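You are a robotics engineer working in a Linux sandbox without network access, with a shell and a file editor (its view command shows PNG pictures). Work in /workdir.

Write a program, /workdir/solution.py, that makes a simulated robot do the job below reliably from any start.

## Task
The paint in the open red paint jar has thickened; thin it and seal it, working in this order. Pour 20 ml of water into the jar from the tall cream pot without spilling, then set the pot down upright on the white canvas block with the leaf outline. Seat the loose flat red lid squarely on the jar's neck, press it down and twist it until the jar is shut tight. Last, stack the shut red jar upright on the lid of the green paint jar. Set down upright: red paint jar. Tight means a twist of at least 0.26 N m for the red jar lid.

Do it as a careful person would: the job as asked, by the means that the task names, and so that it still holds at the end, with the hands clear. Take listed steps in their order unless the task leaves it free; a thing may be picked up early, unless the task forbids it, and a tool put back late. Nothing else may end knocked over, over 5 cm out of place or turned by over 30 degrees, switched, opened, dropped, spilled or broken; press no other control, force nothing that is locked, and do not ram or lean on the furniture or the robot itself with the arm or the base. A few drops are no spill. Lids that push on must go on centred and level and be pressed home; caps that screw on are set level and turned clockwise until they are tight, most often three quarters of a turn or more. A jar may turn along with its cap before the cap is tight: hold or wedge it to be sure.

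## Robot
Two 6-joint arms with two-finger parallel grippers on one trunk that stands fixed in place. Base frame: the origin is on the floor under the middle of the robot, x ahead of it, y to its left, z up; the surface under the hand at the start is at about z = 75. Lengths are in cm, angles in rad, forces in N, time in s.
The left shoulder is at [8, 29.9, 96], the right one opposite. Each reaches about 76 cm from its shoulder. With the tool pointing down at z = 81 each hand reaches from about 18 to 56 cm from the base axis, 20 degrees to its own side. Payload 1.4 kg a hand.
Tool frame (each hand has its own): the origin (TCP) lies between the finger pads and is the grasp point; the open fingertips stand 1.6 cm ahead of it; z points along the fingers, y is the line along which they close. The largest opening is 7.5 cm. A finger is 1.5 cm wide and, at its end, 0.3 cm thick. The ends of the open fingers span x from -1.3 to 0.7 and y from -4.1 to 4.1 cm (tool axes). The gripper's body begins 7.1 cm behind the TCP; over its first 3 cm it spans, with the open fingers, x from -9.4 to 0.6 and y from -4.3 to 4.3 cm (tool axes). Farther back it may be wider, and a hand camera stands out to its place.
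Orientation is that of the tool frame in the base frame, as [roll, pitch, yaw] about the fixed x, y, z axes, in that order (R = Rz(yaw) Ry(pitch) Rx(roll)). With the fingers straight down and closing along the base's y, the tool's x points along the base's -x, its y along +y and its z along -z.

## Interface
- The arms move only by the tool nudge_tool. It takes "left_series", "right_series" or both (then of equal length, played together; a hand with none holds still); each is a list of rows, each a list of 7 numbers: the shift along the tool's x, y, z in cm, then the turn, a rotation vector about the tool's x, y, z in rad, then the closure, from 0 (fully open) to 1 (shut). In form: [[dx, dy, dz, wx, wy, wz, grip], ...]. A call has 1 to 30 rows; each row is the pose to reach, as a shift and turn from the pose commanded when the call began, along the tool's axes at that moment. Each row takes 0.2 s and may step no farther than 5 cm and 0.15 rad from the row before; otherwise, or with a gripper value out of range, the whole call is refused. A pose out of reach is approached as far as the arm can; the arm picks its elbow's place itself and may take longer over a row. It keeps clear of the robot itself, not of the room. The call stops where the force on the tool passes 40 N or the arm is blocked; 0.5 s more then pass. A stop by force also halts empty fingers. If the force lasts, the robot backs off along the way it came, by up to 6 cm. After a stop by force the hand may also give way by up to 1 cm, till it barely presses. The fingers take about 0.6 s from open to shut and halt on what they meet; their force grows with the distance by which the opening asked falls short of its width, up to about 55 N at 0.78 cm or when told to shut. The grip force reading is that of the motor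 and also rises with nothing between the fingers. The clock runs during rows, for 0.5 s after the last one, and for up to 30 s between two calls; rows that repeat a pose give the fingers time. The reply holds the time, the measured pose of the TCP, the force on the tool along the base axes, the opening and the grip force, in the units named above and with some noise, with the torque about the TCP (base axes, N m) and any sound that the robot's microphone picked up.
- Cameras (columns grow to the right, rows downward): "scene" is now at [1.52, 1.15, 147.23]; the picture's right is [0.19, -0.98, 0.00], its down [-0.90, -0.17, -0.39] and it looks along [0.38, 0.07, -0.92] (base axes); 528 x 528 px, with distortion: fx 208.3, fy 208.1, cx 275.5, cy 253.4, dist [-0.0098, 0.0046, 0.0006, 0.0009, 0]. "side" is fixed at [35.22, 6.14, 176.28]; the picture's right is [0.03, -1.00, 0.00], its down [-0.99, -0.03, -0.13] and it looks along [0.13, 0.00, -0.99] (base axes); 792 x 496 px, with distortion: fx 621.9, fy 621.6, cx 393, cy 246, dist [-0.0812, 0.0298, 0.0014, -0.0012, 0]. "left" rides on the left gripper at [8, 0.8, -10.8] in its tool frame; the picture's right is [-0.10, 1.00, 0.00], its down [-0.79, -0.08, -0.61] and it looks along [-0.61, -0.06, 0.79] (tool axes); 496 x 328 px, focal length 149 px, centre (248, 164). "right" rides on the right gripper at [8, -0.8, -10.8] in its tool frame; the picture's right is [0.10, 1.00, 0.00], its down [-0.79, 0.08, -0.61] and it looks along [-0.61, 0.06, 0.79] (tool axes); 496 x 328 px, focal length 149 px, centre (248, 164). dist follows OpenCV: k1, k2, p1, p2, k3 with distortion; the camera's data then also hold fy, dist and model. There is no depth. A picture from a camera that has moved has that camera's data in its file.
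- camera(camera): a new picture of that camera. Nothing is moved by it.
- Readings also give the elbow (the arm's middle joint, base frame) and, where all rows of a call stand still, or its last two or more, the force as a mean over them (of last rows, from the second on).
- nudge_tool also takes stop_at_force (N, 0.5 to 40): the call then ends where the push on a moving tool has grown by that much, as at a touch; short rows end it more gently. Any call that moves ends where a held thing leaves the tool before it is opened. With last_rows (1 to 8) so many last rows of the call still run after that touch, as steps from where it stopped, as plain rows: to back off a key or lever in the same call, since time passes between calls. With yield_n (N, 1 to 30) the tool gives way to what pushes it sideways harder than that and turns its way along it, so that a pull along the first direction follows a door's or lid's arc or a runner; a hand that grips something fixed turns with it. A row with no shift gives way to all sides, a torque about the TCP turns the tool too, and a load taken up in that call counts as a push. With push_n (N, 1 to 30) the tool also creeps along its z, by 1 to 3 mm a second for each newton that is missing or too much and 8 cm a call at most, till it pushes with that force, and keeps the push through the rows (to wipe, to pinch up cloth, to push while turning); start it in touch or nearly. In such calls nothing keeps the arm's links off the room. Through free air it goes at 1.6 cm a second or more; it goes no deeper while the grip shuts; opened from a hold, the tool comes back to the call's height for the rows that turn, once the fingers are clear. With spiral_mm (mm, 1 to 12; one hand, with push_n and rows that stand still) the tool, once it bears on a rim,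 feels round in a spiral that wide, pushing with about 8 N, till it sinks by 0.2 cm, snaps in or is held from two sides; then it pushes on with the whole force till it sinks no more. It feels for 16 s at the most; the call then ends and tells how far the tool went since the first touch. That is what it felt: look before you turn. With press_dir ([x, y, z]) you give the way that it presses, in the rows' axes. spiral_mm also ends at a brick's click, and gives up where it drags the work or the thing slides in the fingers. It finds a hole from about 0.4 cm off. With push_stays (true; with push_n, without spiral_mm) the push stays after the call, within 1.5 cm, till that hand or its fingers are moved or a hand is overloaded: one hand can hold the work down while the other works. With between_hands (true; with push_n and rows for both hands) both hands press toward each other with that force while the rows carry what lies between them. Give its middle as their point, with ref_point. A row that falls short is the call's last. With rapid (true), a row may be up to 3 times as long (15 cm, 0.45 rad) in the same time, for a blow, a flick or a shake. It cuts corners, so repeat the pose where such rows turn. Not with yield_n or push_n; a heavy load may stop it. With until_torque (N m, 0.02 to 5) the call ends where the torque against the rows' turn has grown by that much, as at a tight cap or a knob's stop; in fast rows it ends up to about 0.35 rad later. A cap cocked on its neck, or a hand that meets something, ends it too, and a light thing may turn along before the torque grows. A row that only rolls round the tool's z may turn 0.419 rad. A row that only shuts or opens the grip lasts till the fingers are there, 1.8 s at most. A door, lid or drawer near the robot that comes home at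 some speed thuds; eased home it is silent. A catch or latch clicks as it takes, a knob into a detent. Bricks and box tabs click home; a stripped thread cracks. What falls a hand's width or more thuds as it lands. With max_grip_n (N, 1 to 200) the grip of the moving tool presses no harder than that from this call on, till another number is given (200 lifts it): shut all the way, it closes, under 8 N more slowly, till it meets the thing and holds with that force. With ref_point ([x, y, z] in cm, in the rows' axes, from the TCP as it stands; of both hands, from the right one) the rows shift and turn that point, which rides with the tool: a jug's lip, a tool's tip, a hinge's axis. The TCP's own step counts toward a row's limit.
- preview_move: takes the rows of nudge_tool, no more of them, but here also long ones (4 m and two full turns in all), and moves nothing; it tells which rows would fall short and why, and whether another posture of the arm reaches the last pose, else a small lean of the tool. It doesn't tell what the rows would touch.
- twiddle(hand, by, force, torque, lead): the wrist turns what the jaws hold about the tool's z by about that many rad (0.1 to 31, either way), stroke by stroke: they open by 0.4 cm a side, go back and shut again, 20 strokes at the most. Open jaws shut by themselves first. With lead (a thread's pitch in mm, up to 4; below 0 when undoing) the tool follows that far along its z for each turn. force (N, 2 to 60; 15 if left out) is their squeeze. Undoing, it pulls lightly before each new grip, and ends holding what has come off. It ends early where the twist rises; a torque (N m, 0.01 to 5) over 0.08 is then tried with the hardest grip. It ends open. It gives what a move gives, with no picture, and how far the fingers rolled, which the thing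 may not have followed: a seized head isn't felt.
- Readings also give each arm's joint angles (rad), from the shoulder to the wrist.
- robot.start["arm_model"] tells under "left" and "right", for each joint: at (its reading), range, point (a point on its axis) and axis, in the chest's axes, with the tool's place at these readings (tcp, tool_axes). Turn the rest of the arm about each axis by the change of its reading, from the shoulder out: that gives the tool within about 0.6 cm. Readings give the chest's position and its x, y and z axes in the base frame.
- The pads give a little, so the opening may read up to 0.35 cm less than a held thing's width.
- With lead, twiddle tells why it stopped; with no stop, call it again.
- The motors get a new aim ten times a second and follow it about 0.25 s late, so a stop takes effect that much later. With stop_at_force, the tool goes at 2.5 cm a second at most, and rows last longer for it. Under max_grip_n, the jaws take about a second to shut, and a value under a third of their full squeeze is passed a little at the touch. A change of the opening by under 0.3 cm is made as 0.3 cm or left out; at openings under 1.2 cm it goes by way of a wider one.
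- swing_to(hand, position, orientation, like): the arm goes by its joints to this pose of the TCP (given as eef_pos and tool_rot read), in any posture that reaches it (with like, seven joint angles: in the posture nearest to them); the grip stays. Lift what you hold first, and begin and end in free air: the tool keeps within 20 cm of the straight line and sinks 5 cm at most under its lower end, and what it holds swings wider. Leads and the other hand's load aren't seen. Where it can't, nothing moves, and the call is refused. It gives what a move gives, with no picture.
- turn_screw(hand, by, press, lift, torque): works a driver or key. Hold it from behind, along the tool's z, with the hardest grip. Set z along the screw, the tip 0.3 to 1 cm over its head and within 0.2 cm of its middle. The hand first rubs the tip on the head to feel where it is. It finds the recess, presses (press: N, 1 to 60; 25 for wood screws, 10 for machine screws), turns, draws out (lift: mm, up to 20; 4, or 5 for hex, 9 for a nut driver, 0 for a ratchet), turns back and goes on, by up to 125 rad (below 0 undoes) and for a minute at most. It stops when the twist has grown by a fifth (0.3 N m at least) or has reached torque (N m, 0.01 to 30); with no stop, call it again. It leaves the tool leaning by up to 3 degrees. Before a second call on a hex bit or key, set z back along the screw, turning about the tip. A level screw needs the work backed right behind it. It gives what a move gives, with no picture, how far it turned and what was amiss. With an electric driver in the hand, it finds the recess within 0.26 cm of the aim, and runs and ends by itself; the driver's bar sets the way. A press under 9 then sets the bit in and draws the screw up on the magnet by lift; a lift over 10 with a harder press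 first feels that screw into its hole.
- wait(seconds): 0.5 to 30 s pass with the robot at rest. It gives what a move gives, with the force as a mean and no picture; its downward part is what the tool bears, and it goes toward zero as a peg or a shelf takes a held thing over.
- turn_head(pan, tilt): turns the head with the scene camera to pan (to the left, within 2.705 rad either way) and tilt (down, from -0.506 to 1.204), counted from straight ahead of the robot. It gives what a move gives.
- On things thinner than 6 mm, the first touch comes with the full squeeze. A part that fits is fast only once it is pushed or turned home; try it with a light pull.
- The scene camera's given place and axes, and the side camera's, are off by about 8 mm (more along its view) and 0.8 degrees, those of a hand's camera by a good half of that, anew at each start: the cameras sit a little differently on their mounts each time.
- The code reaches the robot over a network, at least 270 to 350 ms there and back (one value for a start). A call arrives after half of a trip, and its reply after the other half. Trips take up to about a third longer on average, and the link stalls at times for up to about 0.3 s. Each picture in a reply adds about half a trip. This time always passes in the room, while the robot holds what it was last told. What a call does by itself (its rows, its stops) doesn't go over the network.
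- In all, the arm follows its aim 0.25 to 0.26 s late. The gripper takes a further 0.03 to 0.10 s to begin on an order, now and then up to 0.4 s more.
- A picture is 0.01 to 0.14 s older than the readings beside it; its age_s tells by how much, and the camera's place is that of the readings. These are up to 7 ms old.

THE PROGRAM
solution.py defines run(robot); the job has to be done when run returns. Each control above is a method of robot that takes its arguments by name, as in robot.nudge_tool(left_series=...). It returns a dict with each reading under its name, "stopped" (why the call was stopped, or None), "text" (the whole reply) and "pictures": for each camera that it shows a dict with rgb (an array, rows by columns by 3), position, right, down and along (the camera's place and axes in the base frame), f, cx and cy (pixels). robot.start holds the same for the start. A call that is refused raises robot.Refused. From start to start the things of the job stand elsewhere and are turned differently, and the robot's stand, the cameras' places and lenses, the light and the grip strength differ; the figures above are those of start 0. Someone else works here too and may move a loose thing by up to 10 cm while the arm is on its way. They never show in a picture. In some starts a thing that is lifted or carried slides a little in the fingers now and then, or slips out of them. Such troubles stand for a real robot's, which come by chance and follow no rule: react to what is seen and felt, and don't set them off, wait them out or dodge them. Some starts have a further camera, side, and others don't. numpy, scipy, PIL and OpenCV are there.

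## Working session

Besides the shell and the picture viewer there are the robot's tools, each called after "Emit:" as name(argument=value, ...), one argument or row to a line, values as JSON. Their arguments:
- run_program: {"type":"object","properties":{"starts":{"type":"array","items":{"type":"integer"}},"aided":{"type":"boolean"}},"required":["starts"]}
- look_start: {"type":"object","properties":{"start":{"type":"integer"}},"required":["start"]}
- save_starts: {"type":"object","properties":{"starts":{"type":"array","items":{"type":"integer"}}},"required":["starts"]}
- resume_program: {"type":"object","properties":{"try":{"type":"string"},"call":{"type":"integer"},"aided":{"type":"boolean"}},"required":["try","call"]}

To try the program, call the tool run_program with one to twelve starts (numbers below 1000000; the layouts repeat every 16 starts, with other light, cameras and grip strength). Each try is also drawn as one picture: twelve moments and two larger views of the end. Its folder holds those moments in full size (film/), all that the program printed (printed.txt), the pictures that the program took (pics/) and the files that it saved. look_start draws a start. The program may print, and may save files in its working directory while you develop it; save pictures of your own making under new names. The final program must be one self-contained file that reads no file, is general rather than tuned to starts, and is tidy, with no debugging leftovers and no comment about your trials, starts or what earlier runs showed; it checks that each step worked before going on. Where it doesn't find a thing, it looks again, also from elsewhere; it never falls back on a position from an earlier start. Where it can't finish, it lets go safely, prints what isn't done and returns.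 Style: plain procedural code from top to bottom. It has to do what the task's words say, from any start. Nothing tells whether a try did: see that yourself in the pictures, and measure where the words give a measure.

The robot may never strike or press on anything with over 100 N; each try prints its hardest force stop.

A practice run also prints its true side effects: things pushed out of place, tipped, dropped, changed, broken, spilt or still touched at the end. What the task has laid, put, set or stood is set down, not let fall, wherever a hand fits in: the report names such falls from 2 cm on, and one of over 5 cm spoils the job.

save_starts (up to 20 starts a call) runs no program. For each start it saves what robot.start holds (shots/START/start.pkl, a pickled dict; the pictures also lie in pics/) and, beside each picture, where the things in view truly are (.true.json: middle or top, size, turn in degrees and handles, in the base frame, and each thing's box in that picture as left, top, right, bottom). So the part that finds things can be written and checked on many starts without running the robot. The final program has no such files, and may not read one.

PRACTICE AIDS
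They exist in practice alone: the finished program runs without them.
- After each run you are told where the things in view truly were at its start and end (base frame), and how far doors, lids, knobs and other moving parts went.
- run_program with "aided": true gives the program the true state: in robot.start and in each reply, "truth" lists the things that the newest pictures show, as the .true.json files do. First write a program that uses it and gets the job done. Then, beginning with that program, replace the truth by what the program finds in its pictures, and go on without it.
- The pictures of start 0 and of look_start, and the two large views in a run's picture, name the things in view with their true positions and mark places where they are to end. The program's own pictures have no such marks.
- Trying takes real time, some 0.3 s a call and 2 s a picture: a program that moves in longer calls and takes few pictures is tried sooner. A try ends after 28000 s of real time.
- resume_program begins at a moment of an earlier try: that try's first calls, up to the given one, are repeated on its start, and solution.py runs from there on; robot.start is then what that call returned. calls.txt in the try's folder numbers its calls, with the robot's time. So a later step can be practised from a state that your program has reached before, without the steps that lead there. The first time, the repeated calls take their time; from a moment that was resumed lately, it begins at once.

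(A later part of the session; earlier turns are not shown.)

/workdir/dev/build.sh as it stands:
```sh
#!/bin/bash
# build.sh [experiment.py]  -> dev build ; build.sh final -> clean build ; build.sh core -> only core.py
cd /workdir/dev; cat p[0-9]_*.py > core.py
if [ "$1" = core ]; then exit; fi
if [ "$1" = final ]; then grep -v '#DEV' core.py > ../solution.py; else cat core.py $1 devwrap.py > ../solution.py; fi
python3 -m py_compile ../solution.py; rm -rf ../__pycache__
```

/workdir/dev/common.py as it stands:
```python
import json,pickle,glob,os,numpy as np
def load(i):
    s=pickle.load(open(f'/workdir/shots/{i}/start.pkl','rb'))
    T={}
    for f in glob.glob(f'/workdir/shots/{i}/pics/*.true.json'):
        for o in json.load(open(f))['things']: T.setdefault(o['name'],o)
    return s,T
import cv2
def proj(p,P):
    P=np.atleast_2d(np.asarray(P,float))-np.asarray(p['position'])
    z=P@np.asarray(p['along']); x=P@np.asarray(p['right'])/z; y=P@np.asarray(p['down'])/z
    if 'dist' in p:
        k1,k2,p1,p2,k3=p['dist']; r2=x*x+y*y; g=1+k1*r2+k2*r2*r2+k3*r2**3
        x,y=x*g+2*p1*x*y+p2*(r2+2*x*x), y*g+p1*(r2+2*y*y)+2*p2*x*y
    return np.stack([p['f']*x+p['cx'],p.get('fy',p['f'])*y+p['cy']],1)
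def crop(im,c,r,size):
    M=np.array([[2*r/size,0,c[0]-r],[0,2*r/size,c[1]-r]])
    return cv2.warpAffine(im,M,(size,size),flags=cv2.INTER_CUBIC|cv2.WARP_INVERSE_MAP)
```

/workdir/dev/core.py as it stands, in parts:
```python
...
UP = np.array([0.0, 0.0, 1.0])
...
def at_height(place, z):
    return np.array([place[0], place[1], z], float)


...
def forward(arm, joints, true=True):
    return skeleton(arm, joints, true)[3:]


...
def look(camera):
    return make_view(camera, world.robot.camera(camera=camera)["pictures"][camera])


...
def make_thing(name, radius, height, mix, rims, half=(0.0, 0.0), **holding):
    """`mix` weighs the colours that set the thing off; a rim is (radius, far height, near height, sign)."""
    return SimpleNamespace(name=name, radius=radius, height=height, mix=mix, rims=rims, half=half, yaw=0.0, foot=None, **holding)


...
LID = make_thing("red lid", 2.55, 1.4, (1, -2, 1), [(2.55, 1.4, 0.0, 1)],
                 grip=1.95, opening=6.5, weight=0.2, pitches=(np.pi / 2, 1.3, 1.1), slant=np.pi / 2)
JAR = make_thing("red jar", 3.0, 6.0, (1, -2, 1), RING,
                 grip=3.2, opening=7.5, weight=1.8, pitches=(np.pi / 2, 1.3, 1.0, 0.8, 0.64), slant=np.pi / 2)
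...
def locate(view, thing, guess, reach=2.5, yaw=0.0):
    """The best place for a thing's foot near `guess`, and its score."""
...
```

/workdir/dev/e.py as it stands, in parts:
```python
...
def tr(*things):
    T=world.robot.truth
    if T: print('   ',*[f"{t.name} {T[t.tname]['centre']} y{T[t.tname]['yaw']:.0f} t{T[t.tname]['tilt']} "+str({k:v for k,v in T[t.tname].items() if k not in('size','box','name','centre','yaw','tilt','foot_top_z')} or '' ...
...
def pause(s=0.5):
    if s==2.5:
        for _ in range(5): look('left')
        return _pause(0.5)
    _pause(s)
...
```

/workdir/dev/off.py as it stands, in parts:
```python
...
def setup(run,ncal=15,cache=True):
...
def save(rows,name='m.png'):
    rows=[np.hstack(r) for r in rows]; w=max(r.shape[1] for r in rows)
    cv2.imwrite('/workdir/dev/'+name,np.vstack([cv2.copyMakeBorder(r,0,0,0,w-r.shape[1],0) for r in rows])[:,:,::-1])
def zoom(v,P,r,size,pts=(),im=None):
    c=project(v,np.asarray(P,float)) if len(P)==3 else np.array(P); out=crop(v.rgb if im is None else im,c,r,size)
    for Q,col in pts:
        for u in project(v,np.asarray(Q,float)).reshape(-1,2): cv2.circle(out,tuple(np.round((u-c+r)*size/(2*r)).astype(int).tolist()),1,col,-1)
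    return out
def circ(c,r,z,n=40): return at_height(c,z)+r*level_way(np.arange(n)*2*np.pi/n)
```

```bash
cd /workdir/dev; cat t42.py; for r in 040_start97 038_start99 038_start100; do grep -E "touch|lid in hand|sight red jar" ../runs/$r/printed.txt | tail -40 | head -24; python3 t42.py $r | head -40; done
```

```text
# seat_lid: estimated vs true relative place of lid and jar
from off import *
import sys,re
for run in sys.argv[1:]:
    D,V,T=setup(run)
    txt=open(f'/workdir/runs/{run}/printed.txt').read().splitlines()
    print(run)
    T={o['name']:o for o in D['start'].get('truth',[])}; Ts=[]
    for e in D['log']:
        if not isinstance(e['reply'],tuple): T=dict(T); T.update({o['name']:o for o in e['reply'].get('truth',[])})
        Ts.append(T)
    for l in txt:
        m=re.match(r'#(\d+) (touch|lid in hand)',l)
        if m:
            k=int(m[1]); T=Ts[k-1]; r=D['log'][k-1]['reply']
            if 'left_eef_pos' in r:
                for a in world.arms: read_arm(a,r)
            a=min(world.arms,key=lambda a:abs(a.opening-4.8))
            print(k,m[2][:5],a.name[0],pose_of(a)[:4],'lid',T['red jar lid']['centre'],'jar',T['red paint jar']['centre'],'d',np.subtract(T['red jar lid']['centre'],T['red paint jar']['centre']),'tilt',T['red jar lid']['tilt'])
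#56 sight red jar [40.65 -0.84 75.  ] moved [-0.02  0.16  0.  ] score 0.62
#59 sight red jar [40.67 -0.82 75.  ] moved [0.02 0.02 0.  ] score 0.66
#160 sight red jar [40.69 -0.84 75.  ] moved [ 0.02 -0.02  0.  ] score 0.83
#160 lid in hand [ 0.25 -0.    2.14] [-0.01  0.02  2.14] 0.86
#167 touch [-0.02  0.2  -0.16]
#171 touch [-0.01  0.2   0.02]
#177 touch [-0.05  0.02  0.01]
#183 touch [-0.16 -0.08  0.01]
#187 touch [ 0.07 -0.02  0.04]
#192 touch [-0.2 -0.1  0. ]
#197 touch [0.1  0.25 0.01]
#201 touch [-0.07  0.11  0.03]
#207 touch [ 0.14  0.07 -0.01]
#213 touch [-0.04 -0.03  0.04]
#219 touch [ 0.02  0.06 -0.  ]
#224 sight red jar [40.75 -0.88 75.  ] moved [ 0.06 -0.04  0.  ] score 0.90
#224 lid in hand [-0.01  0.02  2.14] [0.01 0.03 2.14] 0.88
#229 touch [-0.01  0.07 -0.18]
#233 touch [ 0.03 -0.05 -0.01]
#239 touch [-0.05  0.   -0.01]
#245 touch [-0.01 -0.12  0.04]
#249 touch [0.14 0.06 0.01]
#255 touch [ 0.05 -0.09 -0.02]
#261 touch [-0.12  0.16  0.05]
040_start97
160 lid i l [ 29.79  30.85 102.07  -0.06] lid [36.4, 3.0, 85.7] jar [41.3, -1.4, 78.0] d [-4.9  4.4  7.7] tilt 1
167 touch r [40.15 -1.24 82.98 -3.88] lid [40.7, -1.7, 81.7] jar [41.3, -1.4, 78.0] d [-0.6 -0.3  3.7] tilt 0
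171 touch r [40.7  -0.64 83.   -3.88] lid [41.2, -1.1, 81.7] jar [41.3, -1.4, 78.0] d [-0.1  0.3  3.7] tilt 0
177 touch r [40.6  -0.76 82.99 -3.88] lid [41.1, -1.2, 81.7] jar [41.3, -1.4, 78.0] d [-0.2  0.2  3.7] tilt 0
183 touch r [40.57 -1.05 82.99 -3.88] lid [41.0, -1.5, 81.7] jar [41.3, -1.4, 78.0] d [-0.3 -0.1  3.7] tilt 0
187 touch r [40.88 -0.74 83.01 -3.89] lid [41.4, -1.2, 81.7] jar [41.3, -1.4, 78.0] d [0.1 0.2 3.7] tilt 0
192 touch r [40.34 -0.97 82.98 -3.88] lid [40.9, -1.5, 81.7] jar [41.3, -1.4, 78.0] d [-0.4 -0.1  3.7] tilt 0
197 touch r [40.98 -0.7  82.98 -3.88] lid [41.5, -1.2, 81.7] jar [41.3, -1.4, 78.0] d [0.2 0.2 3.7] tilt 0
201 touch r [40.58 -0.52 83.01 -3.88] lid [41.2, -1.1, 81.7] jar [41.3, -1.5, 78.0] d [-0.1  0.4  3.7] tilt 0
207 touch r [40.75 -0.98 82.97 -3.88] lid [41.2, -1.4, 81.7] jar [41.4, -1.5, 78.0] d [-0.2  0.1  3.7] tilt 1
213 touch r [40.92 -0.79 83.02 -3.89] lid [41.4, -1.2, 81.7] jar [41.3, -1.5, 78.0] d [0.1 0.3 3.7] tilt 0
219 touch r [40.48 -0.68 82.98 -3.88] lid [41.0, -1.1, 81.7] jar [41.3, -1.5, 78.0] d [-0.3  0.4  3.7] tilt 0
224 lid i r [40.48 -0.68 82.98 -3.88] lid [36.9, 2.9, 85.7] jar [41.4, -1.5, 78.0] d [-4.5  4.4  7.7] tilt 0
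229 touch r [40.22 -1.38 82.96 -3.88] lid [40.7, -1.8, 81.7] jar [41.4, -1.5, 78.0] d [-0.7 -0.3  3.7] tilt 0
233 touch r [40.81 -0.91 82.95 -3.88] lid [41.3, -1.3, 81.7] jar [41.4, -1.5, 78.0] d [-0.1  0.2  3.7] tilt 0
239 touch r [40.66 -0.8  82.95 -3.89] lid [41.3, -1.3, 81.7] jar [41.4, -1.5, 78.0] d [-0.1  0.2  3.7] tilt 1
245 touch r [40.78 -1.11 83.   -3.89] lid [41.2, -1.4, 81.7] jar [41.3, -1.6, 78.0] d [-0.1  0.2  3.7] tilt 0
249 touch r [41.01 -0.68 82.97 -3.89] lid [41.5, -1.1, 81.7] jar [41.2, -1.5, 78.0] d [0.3 0.4 3.7] tilt 0
255 touch r [40.65 -0.98 82.94 -3.88] lid [41.1, -1.4, 81.7] jar [41.2, -1.5, 78.0] d [-0.1  0.1  3.7] tilt 0
261 touch r [40.82 -0.81 83.01 -3.88] lid [41.4, -1.4, 81.7] jar [41.2, -1.6, 78.0] d [0.2 0.2 3.7] tilt 0
266 touch r [40.72 -0.67 82.97 -3.89] lid [41.3, -1.1, 81.7] jar [41.2, -1.6, 78.0] d [0.1 0.5 3.7] tilt 0
272 touch r [40.63 -1.   82.95 -3.88] lid [41.1, -1.4, 81.7] jar [41.2, -1.6, 78.0] d [-0.1  0.2  3.7] tilt 0
278 touch r [40.97 -0.83 82.95 -3.89] lid [41.5, -1.2, 81.7] jar [41.1, -1.6, 78.0] d [0.4 0.4 3.7] tilt 0
283 touch r [40.45 -0.74 83.01 -3.88] lid [41.0, -1.3, 81.7] jar [41.2, -1.6, 78.0] d [-0.2  0.3  3.7] tilt 0
288 lid i r [40.45 -0.74 83.01 -3.88] lid [36.8, 2.8, 85.6] jar [41.2, -1.6, 78.0] d [-4.4  4.4  7.6] tilt 0
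295 touch r [39.98 -1.55 82.97 -3.88] lid [40.5, -2.0, 81.7] jar [41.2, -1.6, 78.0] d [-0.7 -0.4  3.7] tilt 0
301 touch r [40.51 -0.91 82.98 -3.88] lid [41.1, -1.4, 81.7] jar [41.2, -1.6, 78.0] d [-0.1  0.2  3.7] tilt 0
307 touch r [40.4  -0.84 82.98 -3.88] lid [41.0, -1.4, 81.7] jar [41.2, -1.7, 78.0] d [-0.2  0.3  3.7] tilt 0
313 touch r [40.51 -1.2  82.97 -3.88] lid [41.0, -1.6, 81.7] jar [41.2, -1.6, 78.0] d [-0.2  0.   3.7] tilt 0
318 touch r [40.63 -0.94 82.95 -3.89] lid [41.2, -1.5, 81.7] jar [41.2, -1.7, 78.0] d [0.  0.2 3.7] tilt 1
324 touch r [40.31 -0.97 82.96 -3.88] lid [40.9, -1.5, 81.7] jar [41.1, -1.7, 78.0] d [-0.2  0.2  3.7] tilt 0
330 touch r [40.55 -1.23 82.26 -3.89] lid [41.0, -1.7, 81.0] jar [41.0, -1.7, 78.0] d [0. 0. 3.] tilt 0
#57 sight red jar [37.72 24.21 75.  ] moved [-0.28 -0.12  0.  ] score 0.51
#61 sight red jar [37.78 24.27 75.  ] moved [0.06 0.06 0.  ] score 0.57
#81 sight red jar [30.1  10.06 75.  ] moved [0.1  0.06 0.  ] score 0.53
#85 sight red jar [30.06 10.2  75.  ] moved [-0.04  0.14  0.  ] score 0.64
#158 sight red jar [30.24 10.16 75.  ] moved [ 0.18 -0.04  0.  ] score 0.39
#158 lid in hand [ 0.26 -0.    1.96] [ 0.29 -0.07  1.96] 0.68
#165 touch [-0.01 -0.01 -0.09]
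#171 touch [-0.07  0.06 -0.01]
#177 touch [ 0.01  0.07 -0.01]
#183 touch [0.04 0.08 0.02]
#189 touch [-0.12  0.16 -0.01]
#195 touch [-0.02 -0.01 -0.01]
#200 touch [-0.02  0.12 -0.02]
#206 touch [-0.04 -0.15 -0.03]
#212 touch [-0.08  0.13  0.01]
#216 touch [ 0.03  0.04 -0.03]
#222 touch [ 0.02  0.09 -0.01]
#227 sight red jar [30.22 10.06 75.  ] moved [-0.02 -0.1   0.  ] score 0.39
#227 lid in hand [ 0.29 -0.07  1.96] [ 0.27 -0.06  1.96] 0.68
#234 touch [ 0.03  0.12 -0.08]
#239 touch [-0.03  0.02  0.01]
#244 touch [ 0.03  0.06 -0.  ]
#250 touch [-0.26  0.33 -0.7 ]
#329 sight red jar [42.04 16.04 75.  ] moved [0.04 0.04 0.  ] score 0.89
038_start99
158 lid i l [ 31.13  23.59 102.22  -0.02] lid [34.0, 15.1, 85.7] jar [31.2, 9.9, 78.0] d [2.8 5.2 7.7] tilt 0
165 touch l [29.65 10.85 82.87  1.01] lid [30.6, 10.4, 81.7] jar [31.2, 9.9, 78.0] d [-0.6  0.5  3.7] tilt 0
171 touch l [30.26 10.49 82.86  1.01] lid [31.2, 10.0, 81.7] jar [31.2, 9.8, 78.0] d [0.  0.2 3.7] tilt 0
177 touch l [30.28 10.56 82.86  1.01] lid [31.2, 10.1, 81.7] jar [31.2, 9.8, 78.0] d [0.  0.3 3.7] tilt 0
183 touch l [30.38 10.38 82.89  1.02] lid [31.3, 9.9, 81.7] jar [31.2, 9.9, 78.0] d [0.1 0.  3.7] tilt 0
189 touch l [30.31 10.72 82.86  1.01] lid [31.2, 10.2, 81.7] jar [31.2, 9.9, 78.0] d [0.  0.3 3.7] tilt 0
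195 touch l [30.14 10.39 82.86  1.01] lid [31.1, 10.0, 81.7] jar [31.2, 9.8, 78.0] d [-0.1  0.2  3.7] tilt 0
200 touch l [30.48 10.44 82.85  1.02] lid [31.4, 9.9, 81.7] jar [31.2, 9.8, 78.0] d [0.2 0.1 3.7] tilt 0
206 touch l [30.23 10.5  82.84  1.01] lid [31.2, 10.1, 81.7] jar [31.2, 9.8, 78.0] d [0.  0.3 3.7] tilt 1
212 touch l [30.15 10.35 82.88  1.01] lid [31.1, 9.9, 81.7] jar [31.2, 9.8, 78.0] d [-0.1  0.1  3.7] tilt 0
216 touch l [30.6  10.56 82.84  1.01] lid [31.5, 10.1, 81.7] jar [31.2, 9.8, 78.0] d [0.3 0.3 3.7] tilt 1
222 touch l [30.1  10.63 82.85  1.01] lid [31.1, 10.2, 81.7] jar [31.2, 9.8, 78.0] d [-0.1  0.4  3.7] tilt 0
227 lid i l [30.1  10.63 82.85  1.01] lid [34.4, 15.1, 85.7] jar [31.2, 9.8, 78.0] d [3.2 5.3 7.7] tilt 0
234 touch l [29.66 10.86 82.87  1.02] lid [30.6, 10.4, 81.7] jar [31.2, 9.8, 78.0] d [-0.6  0.6  3.7] tilt 0
239 touch l [30.29 10.34 82.88  1.01] lid [31.3, 10.0, 81.7] jar [31.2, 9.8, 78.0] d [0.1 0.2 3.7] tilt 0
244 touch l [30.27 10.44 82.87  1.02] lid [31.2, 10.0, 81.7] jar [31.2, 9.8, 78.0] d [0.  0.2 3.7] tilt 1
250 touch l [30.06 10.52 82.17  1.01] lid [31.0, 10.2, 81.0] jar [31.0, 10.2, 78.0] d [0. 0. 3.] tilt 1
#56 sight red jar [51.57 -3.53 75.  ] moved [-0.76  0.14  0.  ] score 0.57
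#61 sight red jar [51.89 -3.81 75.  ] moved [ 0.32 -0.28  0.  ] score 0.53
#83 sight red jar [35.6   8.36 75.  ] moved [-0.4   0.36  0.  ] score 0.52
#87 sight red jar [35.56  8.24 75.  ] moved [-0.04 -0.12  0.  ] score 0.40
#109 sight red jar [35.98  7.9  75.  ] moved [-0.02 -0.1   0.  ] score 0.50
#113 sight red jar [36.08  8.1  75.  ] moved [0.1 0.2 0. ] score 0.63
#194 sight red jar [36.04  8.   75.  ] moved [-0.04 -0.1   0.  ] score 0.52
#194 lid in hand [ 0.09 -0.    2.07] [ 0.11 -0.13  2.07] 0.75
#201 touch [-0.2   0.15 -0.35]
#207 touch [-0.23  0.11 -0.04]
#213 touch [-0.19  0.08  0.  ]
#218 touch [-0.12  0.11 -0.03]
#224 touch [-0.03 -0.21 -0.08]
#228 touch [ 0.05  0.11 -0.03]
#234 touch [-0.07  0.12 -0.04]
#240 touch [-0.07  0.1  -0.  ]
#246 touch [ 0.    0.11 -0.03]
#252 touch [-0.26  0.05  0.01]
#258 touch [-0.11  0.18 -0.01]
#263 sight red jar [36.08  7.96 75.  ] moved [ 0.04 -0.04  0.  ] score 0.34
#263 lid in hand [ 0.11 -0.13  2.07] [ 0.1  -0.14  2.07] 0.81
#270 touch [-0.14  0.09 -0.35]
#274 touch [ 0.09  0.11 -0.04]
#280 touch [-0.11  0.12 -0.04]
038_start100
194 lid i l [ 31.74  29.79 101.9   -0.05] lid [37.9, 13.4, 86.1] jar [35.1, 8.3, 78.0] d [2.8 5.1 8.1] tilt 1
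201 touch l [35.08  8.69 82.72  1.07] lid [34.1, 8.7, 81.7] jar [35.1, 8.3, 78.0] d [-1.   0.4  3.7] tilt 0
207 touch l [35.75  8.27 82.68  1.07] lid [34.8, 8.4, 81.7] jar [35.1, 8.3, 78.0] d [-0.3  0.1  3.7] tilt 0
213 touch l [35.72  8.3  82.72  1.07] lid [34.8, 8.4, 81.7] jar [35.1, 8.3, 78.0] d [-0.3  0.1  3.7] tilt 0
218 touch l [35.87  8.14 82.69  1.07] lid [34.9, 8.2, 81.7] jar [35.1, 8.3, 78.0] d [-0.2 -0.1  3.7] tilt 0
224 touch l [36.05  8.08 82.64  1.07] lid [35.1, 8.1, 81.6] jar [35.2, 8.1, 78.1] d [-0.1  0.   3.5] tilt 1
228 touch l [35.85  8.24 82.69  1.07] lid [34.8, 8.2, 81.7] jar [35.2, 8.2, 78.0] d [-0.4  0.   3.7] tilt 1
234 touch l [36.08  8.17 82.68  1.07] lid [35.1, 8.2, 81.7] jar [35.2, 8.2, 78.0] d [-0.1  0.   3.7] tilt 1
240 touch l [35.86  8.48 82.72  1.08] lid [34.8, 8.5, 81.7] jar [35.2, 8.2, 78.0] d [-0.4  0.3  3.7] tilt 1
246 touch l [35.88  8.07 82.69  1.07] lid [34.9, 8.1, 81.7] jar [35.2, 8.2, 78.0] d [-0.3 -0.1  3.7] tilt 1
252 touch l [35.96  8.3  82.73  1.08] lid [35.0, 8.4, 81.7] jar [35.2, 8.2, 78.0] d [-0.2  0.2  3.7] tilt 0
258 touch l [35.63  8.45 82.71  1.07] lid [34.6, 8.4, 81.7] jar [35.2, 8.2, 78.0] d [-0.6  0.2  3.7] tilt 0
263 lid i l [35.63  8.45 82.71  1.07] lid [37.7, 13.5, 86.0] jar [35.2, 8.2, 78.0] d [2.5 5.3 8. ] tilt 0
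270 touch l [35.16  8.6  82.71  1.07] lid [34.2, 8.7, 81.7] jar [35.2, 8.2, 78.0] d [-1.   0.5  3.7] tilt 0
274 touch l [36.09  8.23 82.68  1.07] lid [35.1, 8.2, 81.7] jar [35.2, 8.2, 78.0] d [-0.1  0.   3.7] tilt 1
280 touch l [35.82  8.3  82.67  1.07] lid [34.8, 8.4, 81.7] jar [35.2, 8.2, 78.0] d [-0.4  0.2  3.7] tilt 1
286 touch l [36.07  8.09 82.67  1.07] lid [35.1, 8.1, 81.7] jar [35.2, 8.1, 78.0] d [-0.1  0.   3.7] tilt 1
292 touch l [36.01  8.37 82.71  1.07] lid [35.0, 8.4, 81.7] jar [35.2, 8.1, 78.0] d [-0.2  0.3  3.7] tilt 0
298 touch l [35.9   8.05 82.69  1.06] lid [34.9, 8.1, 81.7] jar [35.2, 8.1, 78.0] d [-0.3  0.   3.7] tilt 1
304 touch l [35.92  8.28 82.    1.07] lid [34.9, 8.4, 81.0] jar [34.9, 8.4, 78.0] d [0. 0. 3.] tilt 1
```

```bash
cd /workdir/dev; cat e16.py; cat > e17.py <<'E'
REPLAY=('040_start97',167)
_td=touch_down; _n=[0]
def touch_down(arm,pose):
    z=_td(arm,pose); _n[0]+=1
    pause(); look(arm.name); tr(LID,JAR)
    if _n[0]>7: raise SystemExit
    return z
def experiment(robot):
    try: _run(robot)
    except SystemExit: pass
_run=run
E
cat x0.py e17.py > e.py; ./build.sh e.py; head -3 ../runs/040_start97/calls.txt; sed -n 165,170p ../runs/040_start97/calls.txt | cut -c1-150
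```

```text
REPLAY=('038_start101',100)
_pause=pause
def pause(s=0.5):
    if s==2.5:
        for _ in range(5): look('left')
        return _pause(0.5)
    _pause(s)
def experiment(robot):
    wake_up(robot); survey(THINGS); check_canvas(); plan=ready_jar(); sight(plan.pourer,JAR); pick_up(plan.pourer,plan.load,plan.taking); pour(plan)
1 2.7 s nudge_tool
2 5.5 s nudge_tool
3 7.2 s turn_head
165 319.1 s nudge_tool
166 321.0 s nudge_tool
167 322.6 s nudge_tool
168 324.2 s nudge_tool
169 325.8 s nudge_tool
170 327.5 s nudge_tool
```

Emit:
resume_program(
  try="040_start97",
  call=167,
  aided=true,
)

```text
start 97: the program ran to its end; ended at 407 s after 54 calls; force stops 0; side effects: jar red/cap is still touched; picture: runs/041_start97/film.png
truly, at the start (base frame, cm): brush pot middle [30.3, -20.0, 80.0], turned -130.0 degrees; red paint jar middle [41.3, -1.4, 78.0], turned 88.0 degrees; leaf canvas block middle [18.9, -45.2, 75.8], turned -122.0 degrees; green paint jar middle [37.4, -27.5, 78.0], turned -90.0 degrees; green jar lid middle [37.4, -27.5, 80.6], turned -90.0 degrees; yellow jar lid middle [43.6, -35.4, 80.6], turned -81.0 degrees; yellow paint jar middle [43.6, -35.4, 78.0], turned -81.0 degrees; red jar lid middle [28.2, -7.0, 75.7], turned 135.0 degrees; juice cup middle [37.2, -59.9, 79.9], turned 135.0 degrees
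truly, at the end (base frame, cm): brush pot middle [18.3, -48.6, 81.6], turned 106.0 degrees; red paint jar middle [41.3, -1.5, 78.0], turned 89.0 degrees; leaf canvas block middle [18.9, -45.2, 75.8], turned -122.0 degrees; green paint jar middle [37.4, -27.5, 78.0], turned -90.0 degrees; red jar lid middle [41.1, -1.2, 81.7], turned -118.0 degrees; green jar lid middle [37.4, -27.5, 80.6], turned -90.0 degrees; yellow jar lid middle [43.6, -35.4, 80.6], turned -81.0 degrees; yellow paint jar middle [43.6, -35.4, 78.0], turned -81.0 degrees; sponge middle [84.9, 2.8, 76.6]
truly, parts that move: bottle side tripod leg turns from 0 (shut) to 72 (open) degrees: -0 at the start, -0 to -0 on the way, -0 at the end; front tripod leg turns from 0 (shut) to 72 (open) degrees: -0 at the start, -0 to -0 on the way, -0 at the end; back tripod leg turns from 0 (shut) to 72 (open) degrees: -0 at the start, -0 to -0 on the way, -0 at the end
#167 touch [-0.02  0.2  -0.16]
#169     red lid [40.8, -1.7, 81.7] y-117 t1  red jar [41.3, -1.4, 78.0] y88 t0 
#173 touch [0.01 0.16 0.  ]
#175     red lid [41.2, -1.1, 81.7] y-118 t0  red jar [41.3, -1.5, 78.0] y88 t0 
#181 touch [ 0.   -0.11 -0.  ]
#183     red lid [41.1, -1.2, 81.7] y-118 t0  red jar [41.3, -1.5, 78.0] y89 t0 
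#187 touch [0.08 0.07 0.02]
#189     red lid [41.3, -1.2, 81.7] y-117 t0  red jar [41.3, -1.5, 78.0] y89 t1 
#195 touch [-0.06  0.06  0.  ]
#197     red lid [41.3, -1.2, 81.7] y-118 t0  red jar [41.3, -1.5, 78.0] y89 t0 
#203 touch [ 0.02  0.12 -0.02]
#205     red lid [41.1, -1.2, 81.7] y-118 t0  red jar [41.3, -1.5, 78.0] y89 t0 
#211 touch [-0.12  0.04 -0.02]
#213     red lid [41.3, -1.4, 81.7] y-118 t1  red jar [41.4, -1.5, 78.0] y89 t1 
#219 touch [-0.18  0.01 -0.01]
#221     red lid [41.1, -1.2, 81.7] y-118 t1  red jar [41.3, -1.5, 78.0] y89 t0 
#221 cpu 19
```

```bash
cd /workdir/dev; cat > t52.py <<'E'
from off import *
import sys
D,V,T=setup(sys.argv[1]); k0=int(sys.argv[2])
ims=[]
for v in V:
    if v.call>=k0:
        c=v.truth['red paint jar']['centre']
        im=zoom(v,at_height(c,80.5),50,480)[::-1,::-1].copy(); cv2.putText(im,str(v.call),(2,20),0,.6,(0,0,255),2); ims.append(im)
ims=ims[:6]
save([ims[i:i+3] for i in range(0,len(ims),3)])
E
python3 t52.py 041_start97 160
```

```text
calibration: 100 pairs of pictures agree within 0.55 px
```

View /workdir/dev/m.png

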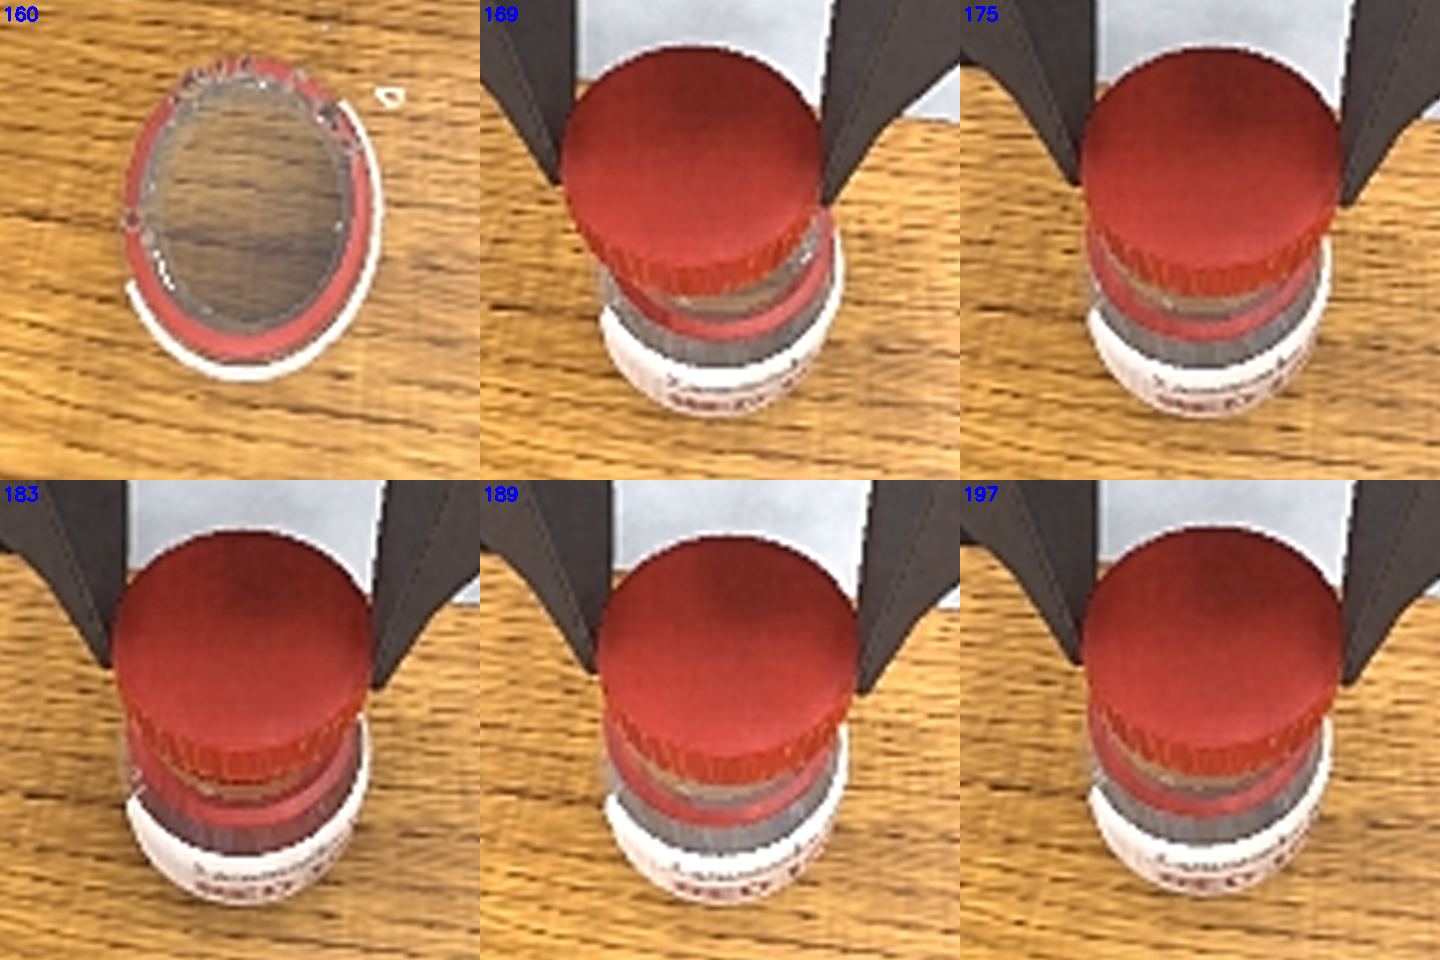

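```bash
cd /workdir/dev; cat > t53.py <<'E'
from off import *
import sys
D,V,T=setup(sys.argv[1]); k0=int(sys.argv[2])
NEAR=make_thing('c',2.55,6,(1,-2,1),[(2.55,99,4.7,1)])
NEAR2=make_thing('c',2.55,6,(1,-2,1),[(2.55,99,4.7,1),(2.25,99,4.7,-1)])
ims=[]
for v in V:
    if v.call>=k0 and v.arm:
        p,R=forward(v.arm,v.joints)
        lid,s=locate(v,LID,p+R@(0,0,float(sys.argv[3])),reach=.8)
        o=[]
        for N in (NEAR,NEAR2):
            jar,s2=locate(v,N,lid-6*UP,reach=1.2); o+=[((lid-jar)@R)[:2],'%.2f'%s2]
        t=np.subtract(v.truth['red jar lid']['centre'],v.truth['red paint jar']['centre'])*(1,1,0)
        print(v.call,(lid-p)@R,'%.2f'%s,*o,'true',(t@R)[:2], 'err',o[0]-(t@R)[:2],o[2]-(t@R)[:2])
        ims.append(zoom(v,lid,45,480,[(circ(lid,2.55,lid[2]),(0,255,0)),(circ(lid,2.55,lid[2]+1.4),(0,255,0)),(circ(jar,2.55,jar[2]+4.7),(0,0,255)),(circ(jar,2.25,jar[2]+4.7),(0,0,255))])[::-1,::-1])
ims=ims[:6]
save([ims[i:i+3] for i in range(0,len(ims),3)])
E
python3 t53.py 041_start97 165 2.14;python3 t53.py 041_start97 165 1.98
```

```text
169 [-0.03  0.03  2.14] 0.83 [-0.33  0.56] 0.35 [-0.26  0.55] 0.30 true [-0.17  0.56] err [-0.16  0.  ] [-0.09 -0.01]
175 [-0.03 -0.    2.14] 0.76 [-0.4  -0.19] 0.35 [-0.32 -0.2 ] 0.30 true [-0.34 -0.23] err [-0.05  0.03] [0.02 0.02]
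183 [-0.03  0.03  2.14] 0.69 [-0.47  0.03] 0.31 [-0.37  0.05] 0.22 true [-0.35 -0.09] err [-0.12  0.12] [-0.02  0.14]
189 [-0.03 -0.    2.14] 0.78 [-0.36 -0.22] 0.35 [-0.32 -0.2 ] 0.31 true [-0.2  -0.22] err [-0.16  0.  ] [-0.12  0.02]
197 [-0.04  0.01  2.14] 0.75 [-0.37 -0.22] 0.35 [-0.32 -0.18] 0.29 true [-0.2  -0.22] err [-0.17  0.01] [-0.11  0.04]
205 [-0.03 -0.    2.14] 0.79 [-0.45 -0.06] 0.38 [-0.39 -0.06] 0.32 true [-0.35 -0.09] err [-0.1   0.02] [-0.04  0.02]
213 [-0.06  0.03  2.14] 0.68 [-0.25 -0.06] 0.35 [-0.18 -0.04] 0.24 true [-0.14 -0.01] err [-0.11 -0.06] [-0.04 -0.04]
221 [-0.03  0.03  2.14] 0.74 [-0.52 -0.05] 0.34 [-0.45 -0.07] 0.30 true [-0.35 -0.09] err [-0.17  0.03] [-0.1   0.02]
169 [0.07 0.02 1.98] 0.80 [-0.27  0.57] 0.35 [-0.21  0.54] 0.31 true [-0.17  0.56] err [-0.1   0.01] [-0.04 -0.02]
175 [ 0.04 -0.01  1.98] 0.73 [-0.38 -0.21] 0.35 [-0.31 -0.22] 0.30 true [-0.34 -0.23] err [-0.04  0.02] [0.04 0.01]
183 [0.07 0.02 1.98] 0.66 [-0.41  0.04] 0.31 [-0.31  0.03] 0.22 true [-0.35 -0.09] err [-0.06  0.12] [0.04 0.11]
189 [0.06 0.   1.98] 0.74 [-0.33 -0.22] 0.35 [-0.28 -0.19] 0.31 true [-0.2  -0.22] err [-0.13  0.01] [-0.07  0.04]
197 [ 0.04 -0.01  1.98] 0.72 [-0.33 -0.2 ] 0.35 [-0.27 -0.22] 0.28 true [-0.2  -0.22] err [-0.13  0.02] [-0.07 -0.  ]
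205 [0.06 0.   1.98] 0.76 [-0.4  -0.08] 0.38 [-0.36 -0.06] 0.32 true [-0.35 -0.09] err [-0.05  0.01] [-0.01  0.03]
213 [0.04 0.02 1.98] 0.65 [-0.21 -0.07] 0.35 [-0.14 -0.06] 0.23 true [-0.14 -0.01] err [-0.07 -0.07] [-0.   -0.05]
221 [0.06 0.   1.98] 0.70 [-0.46 -0.08] 0.34 [-0.4  -0.08] 0.29 true [-0.35 -0.09] err [-0.11  0.01] [-0.05  0.01]
```

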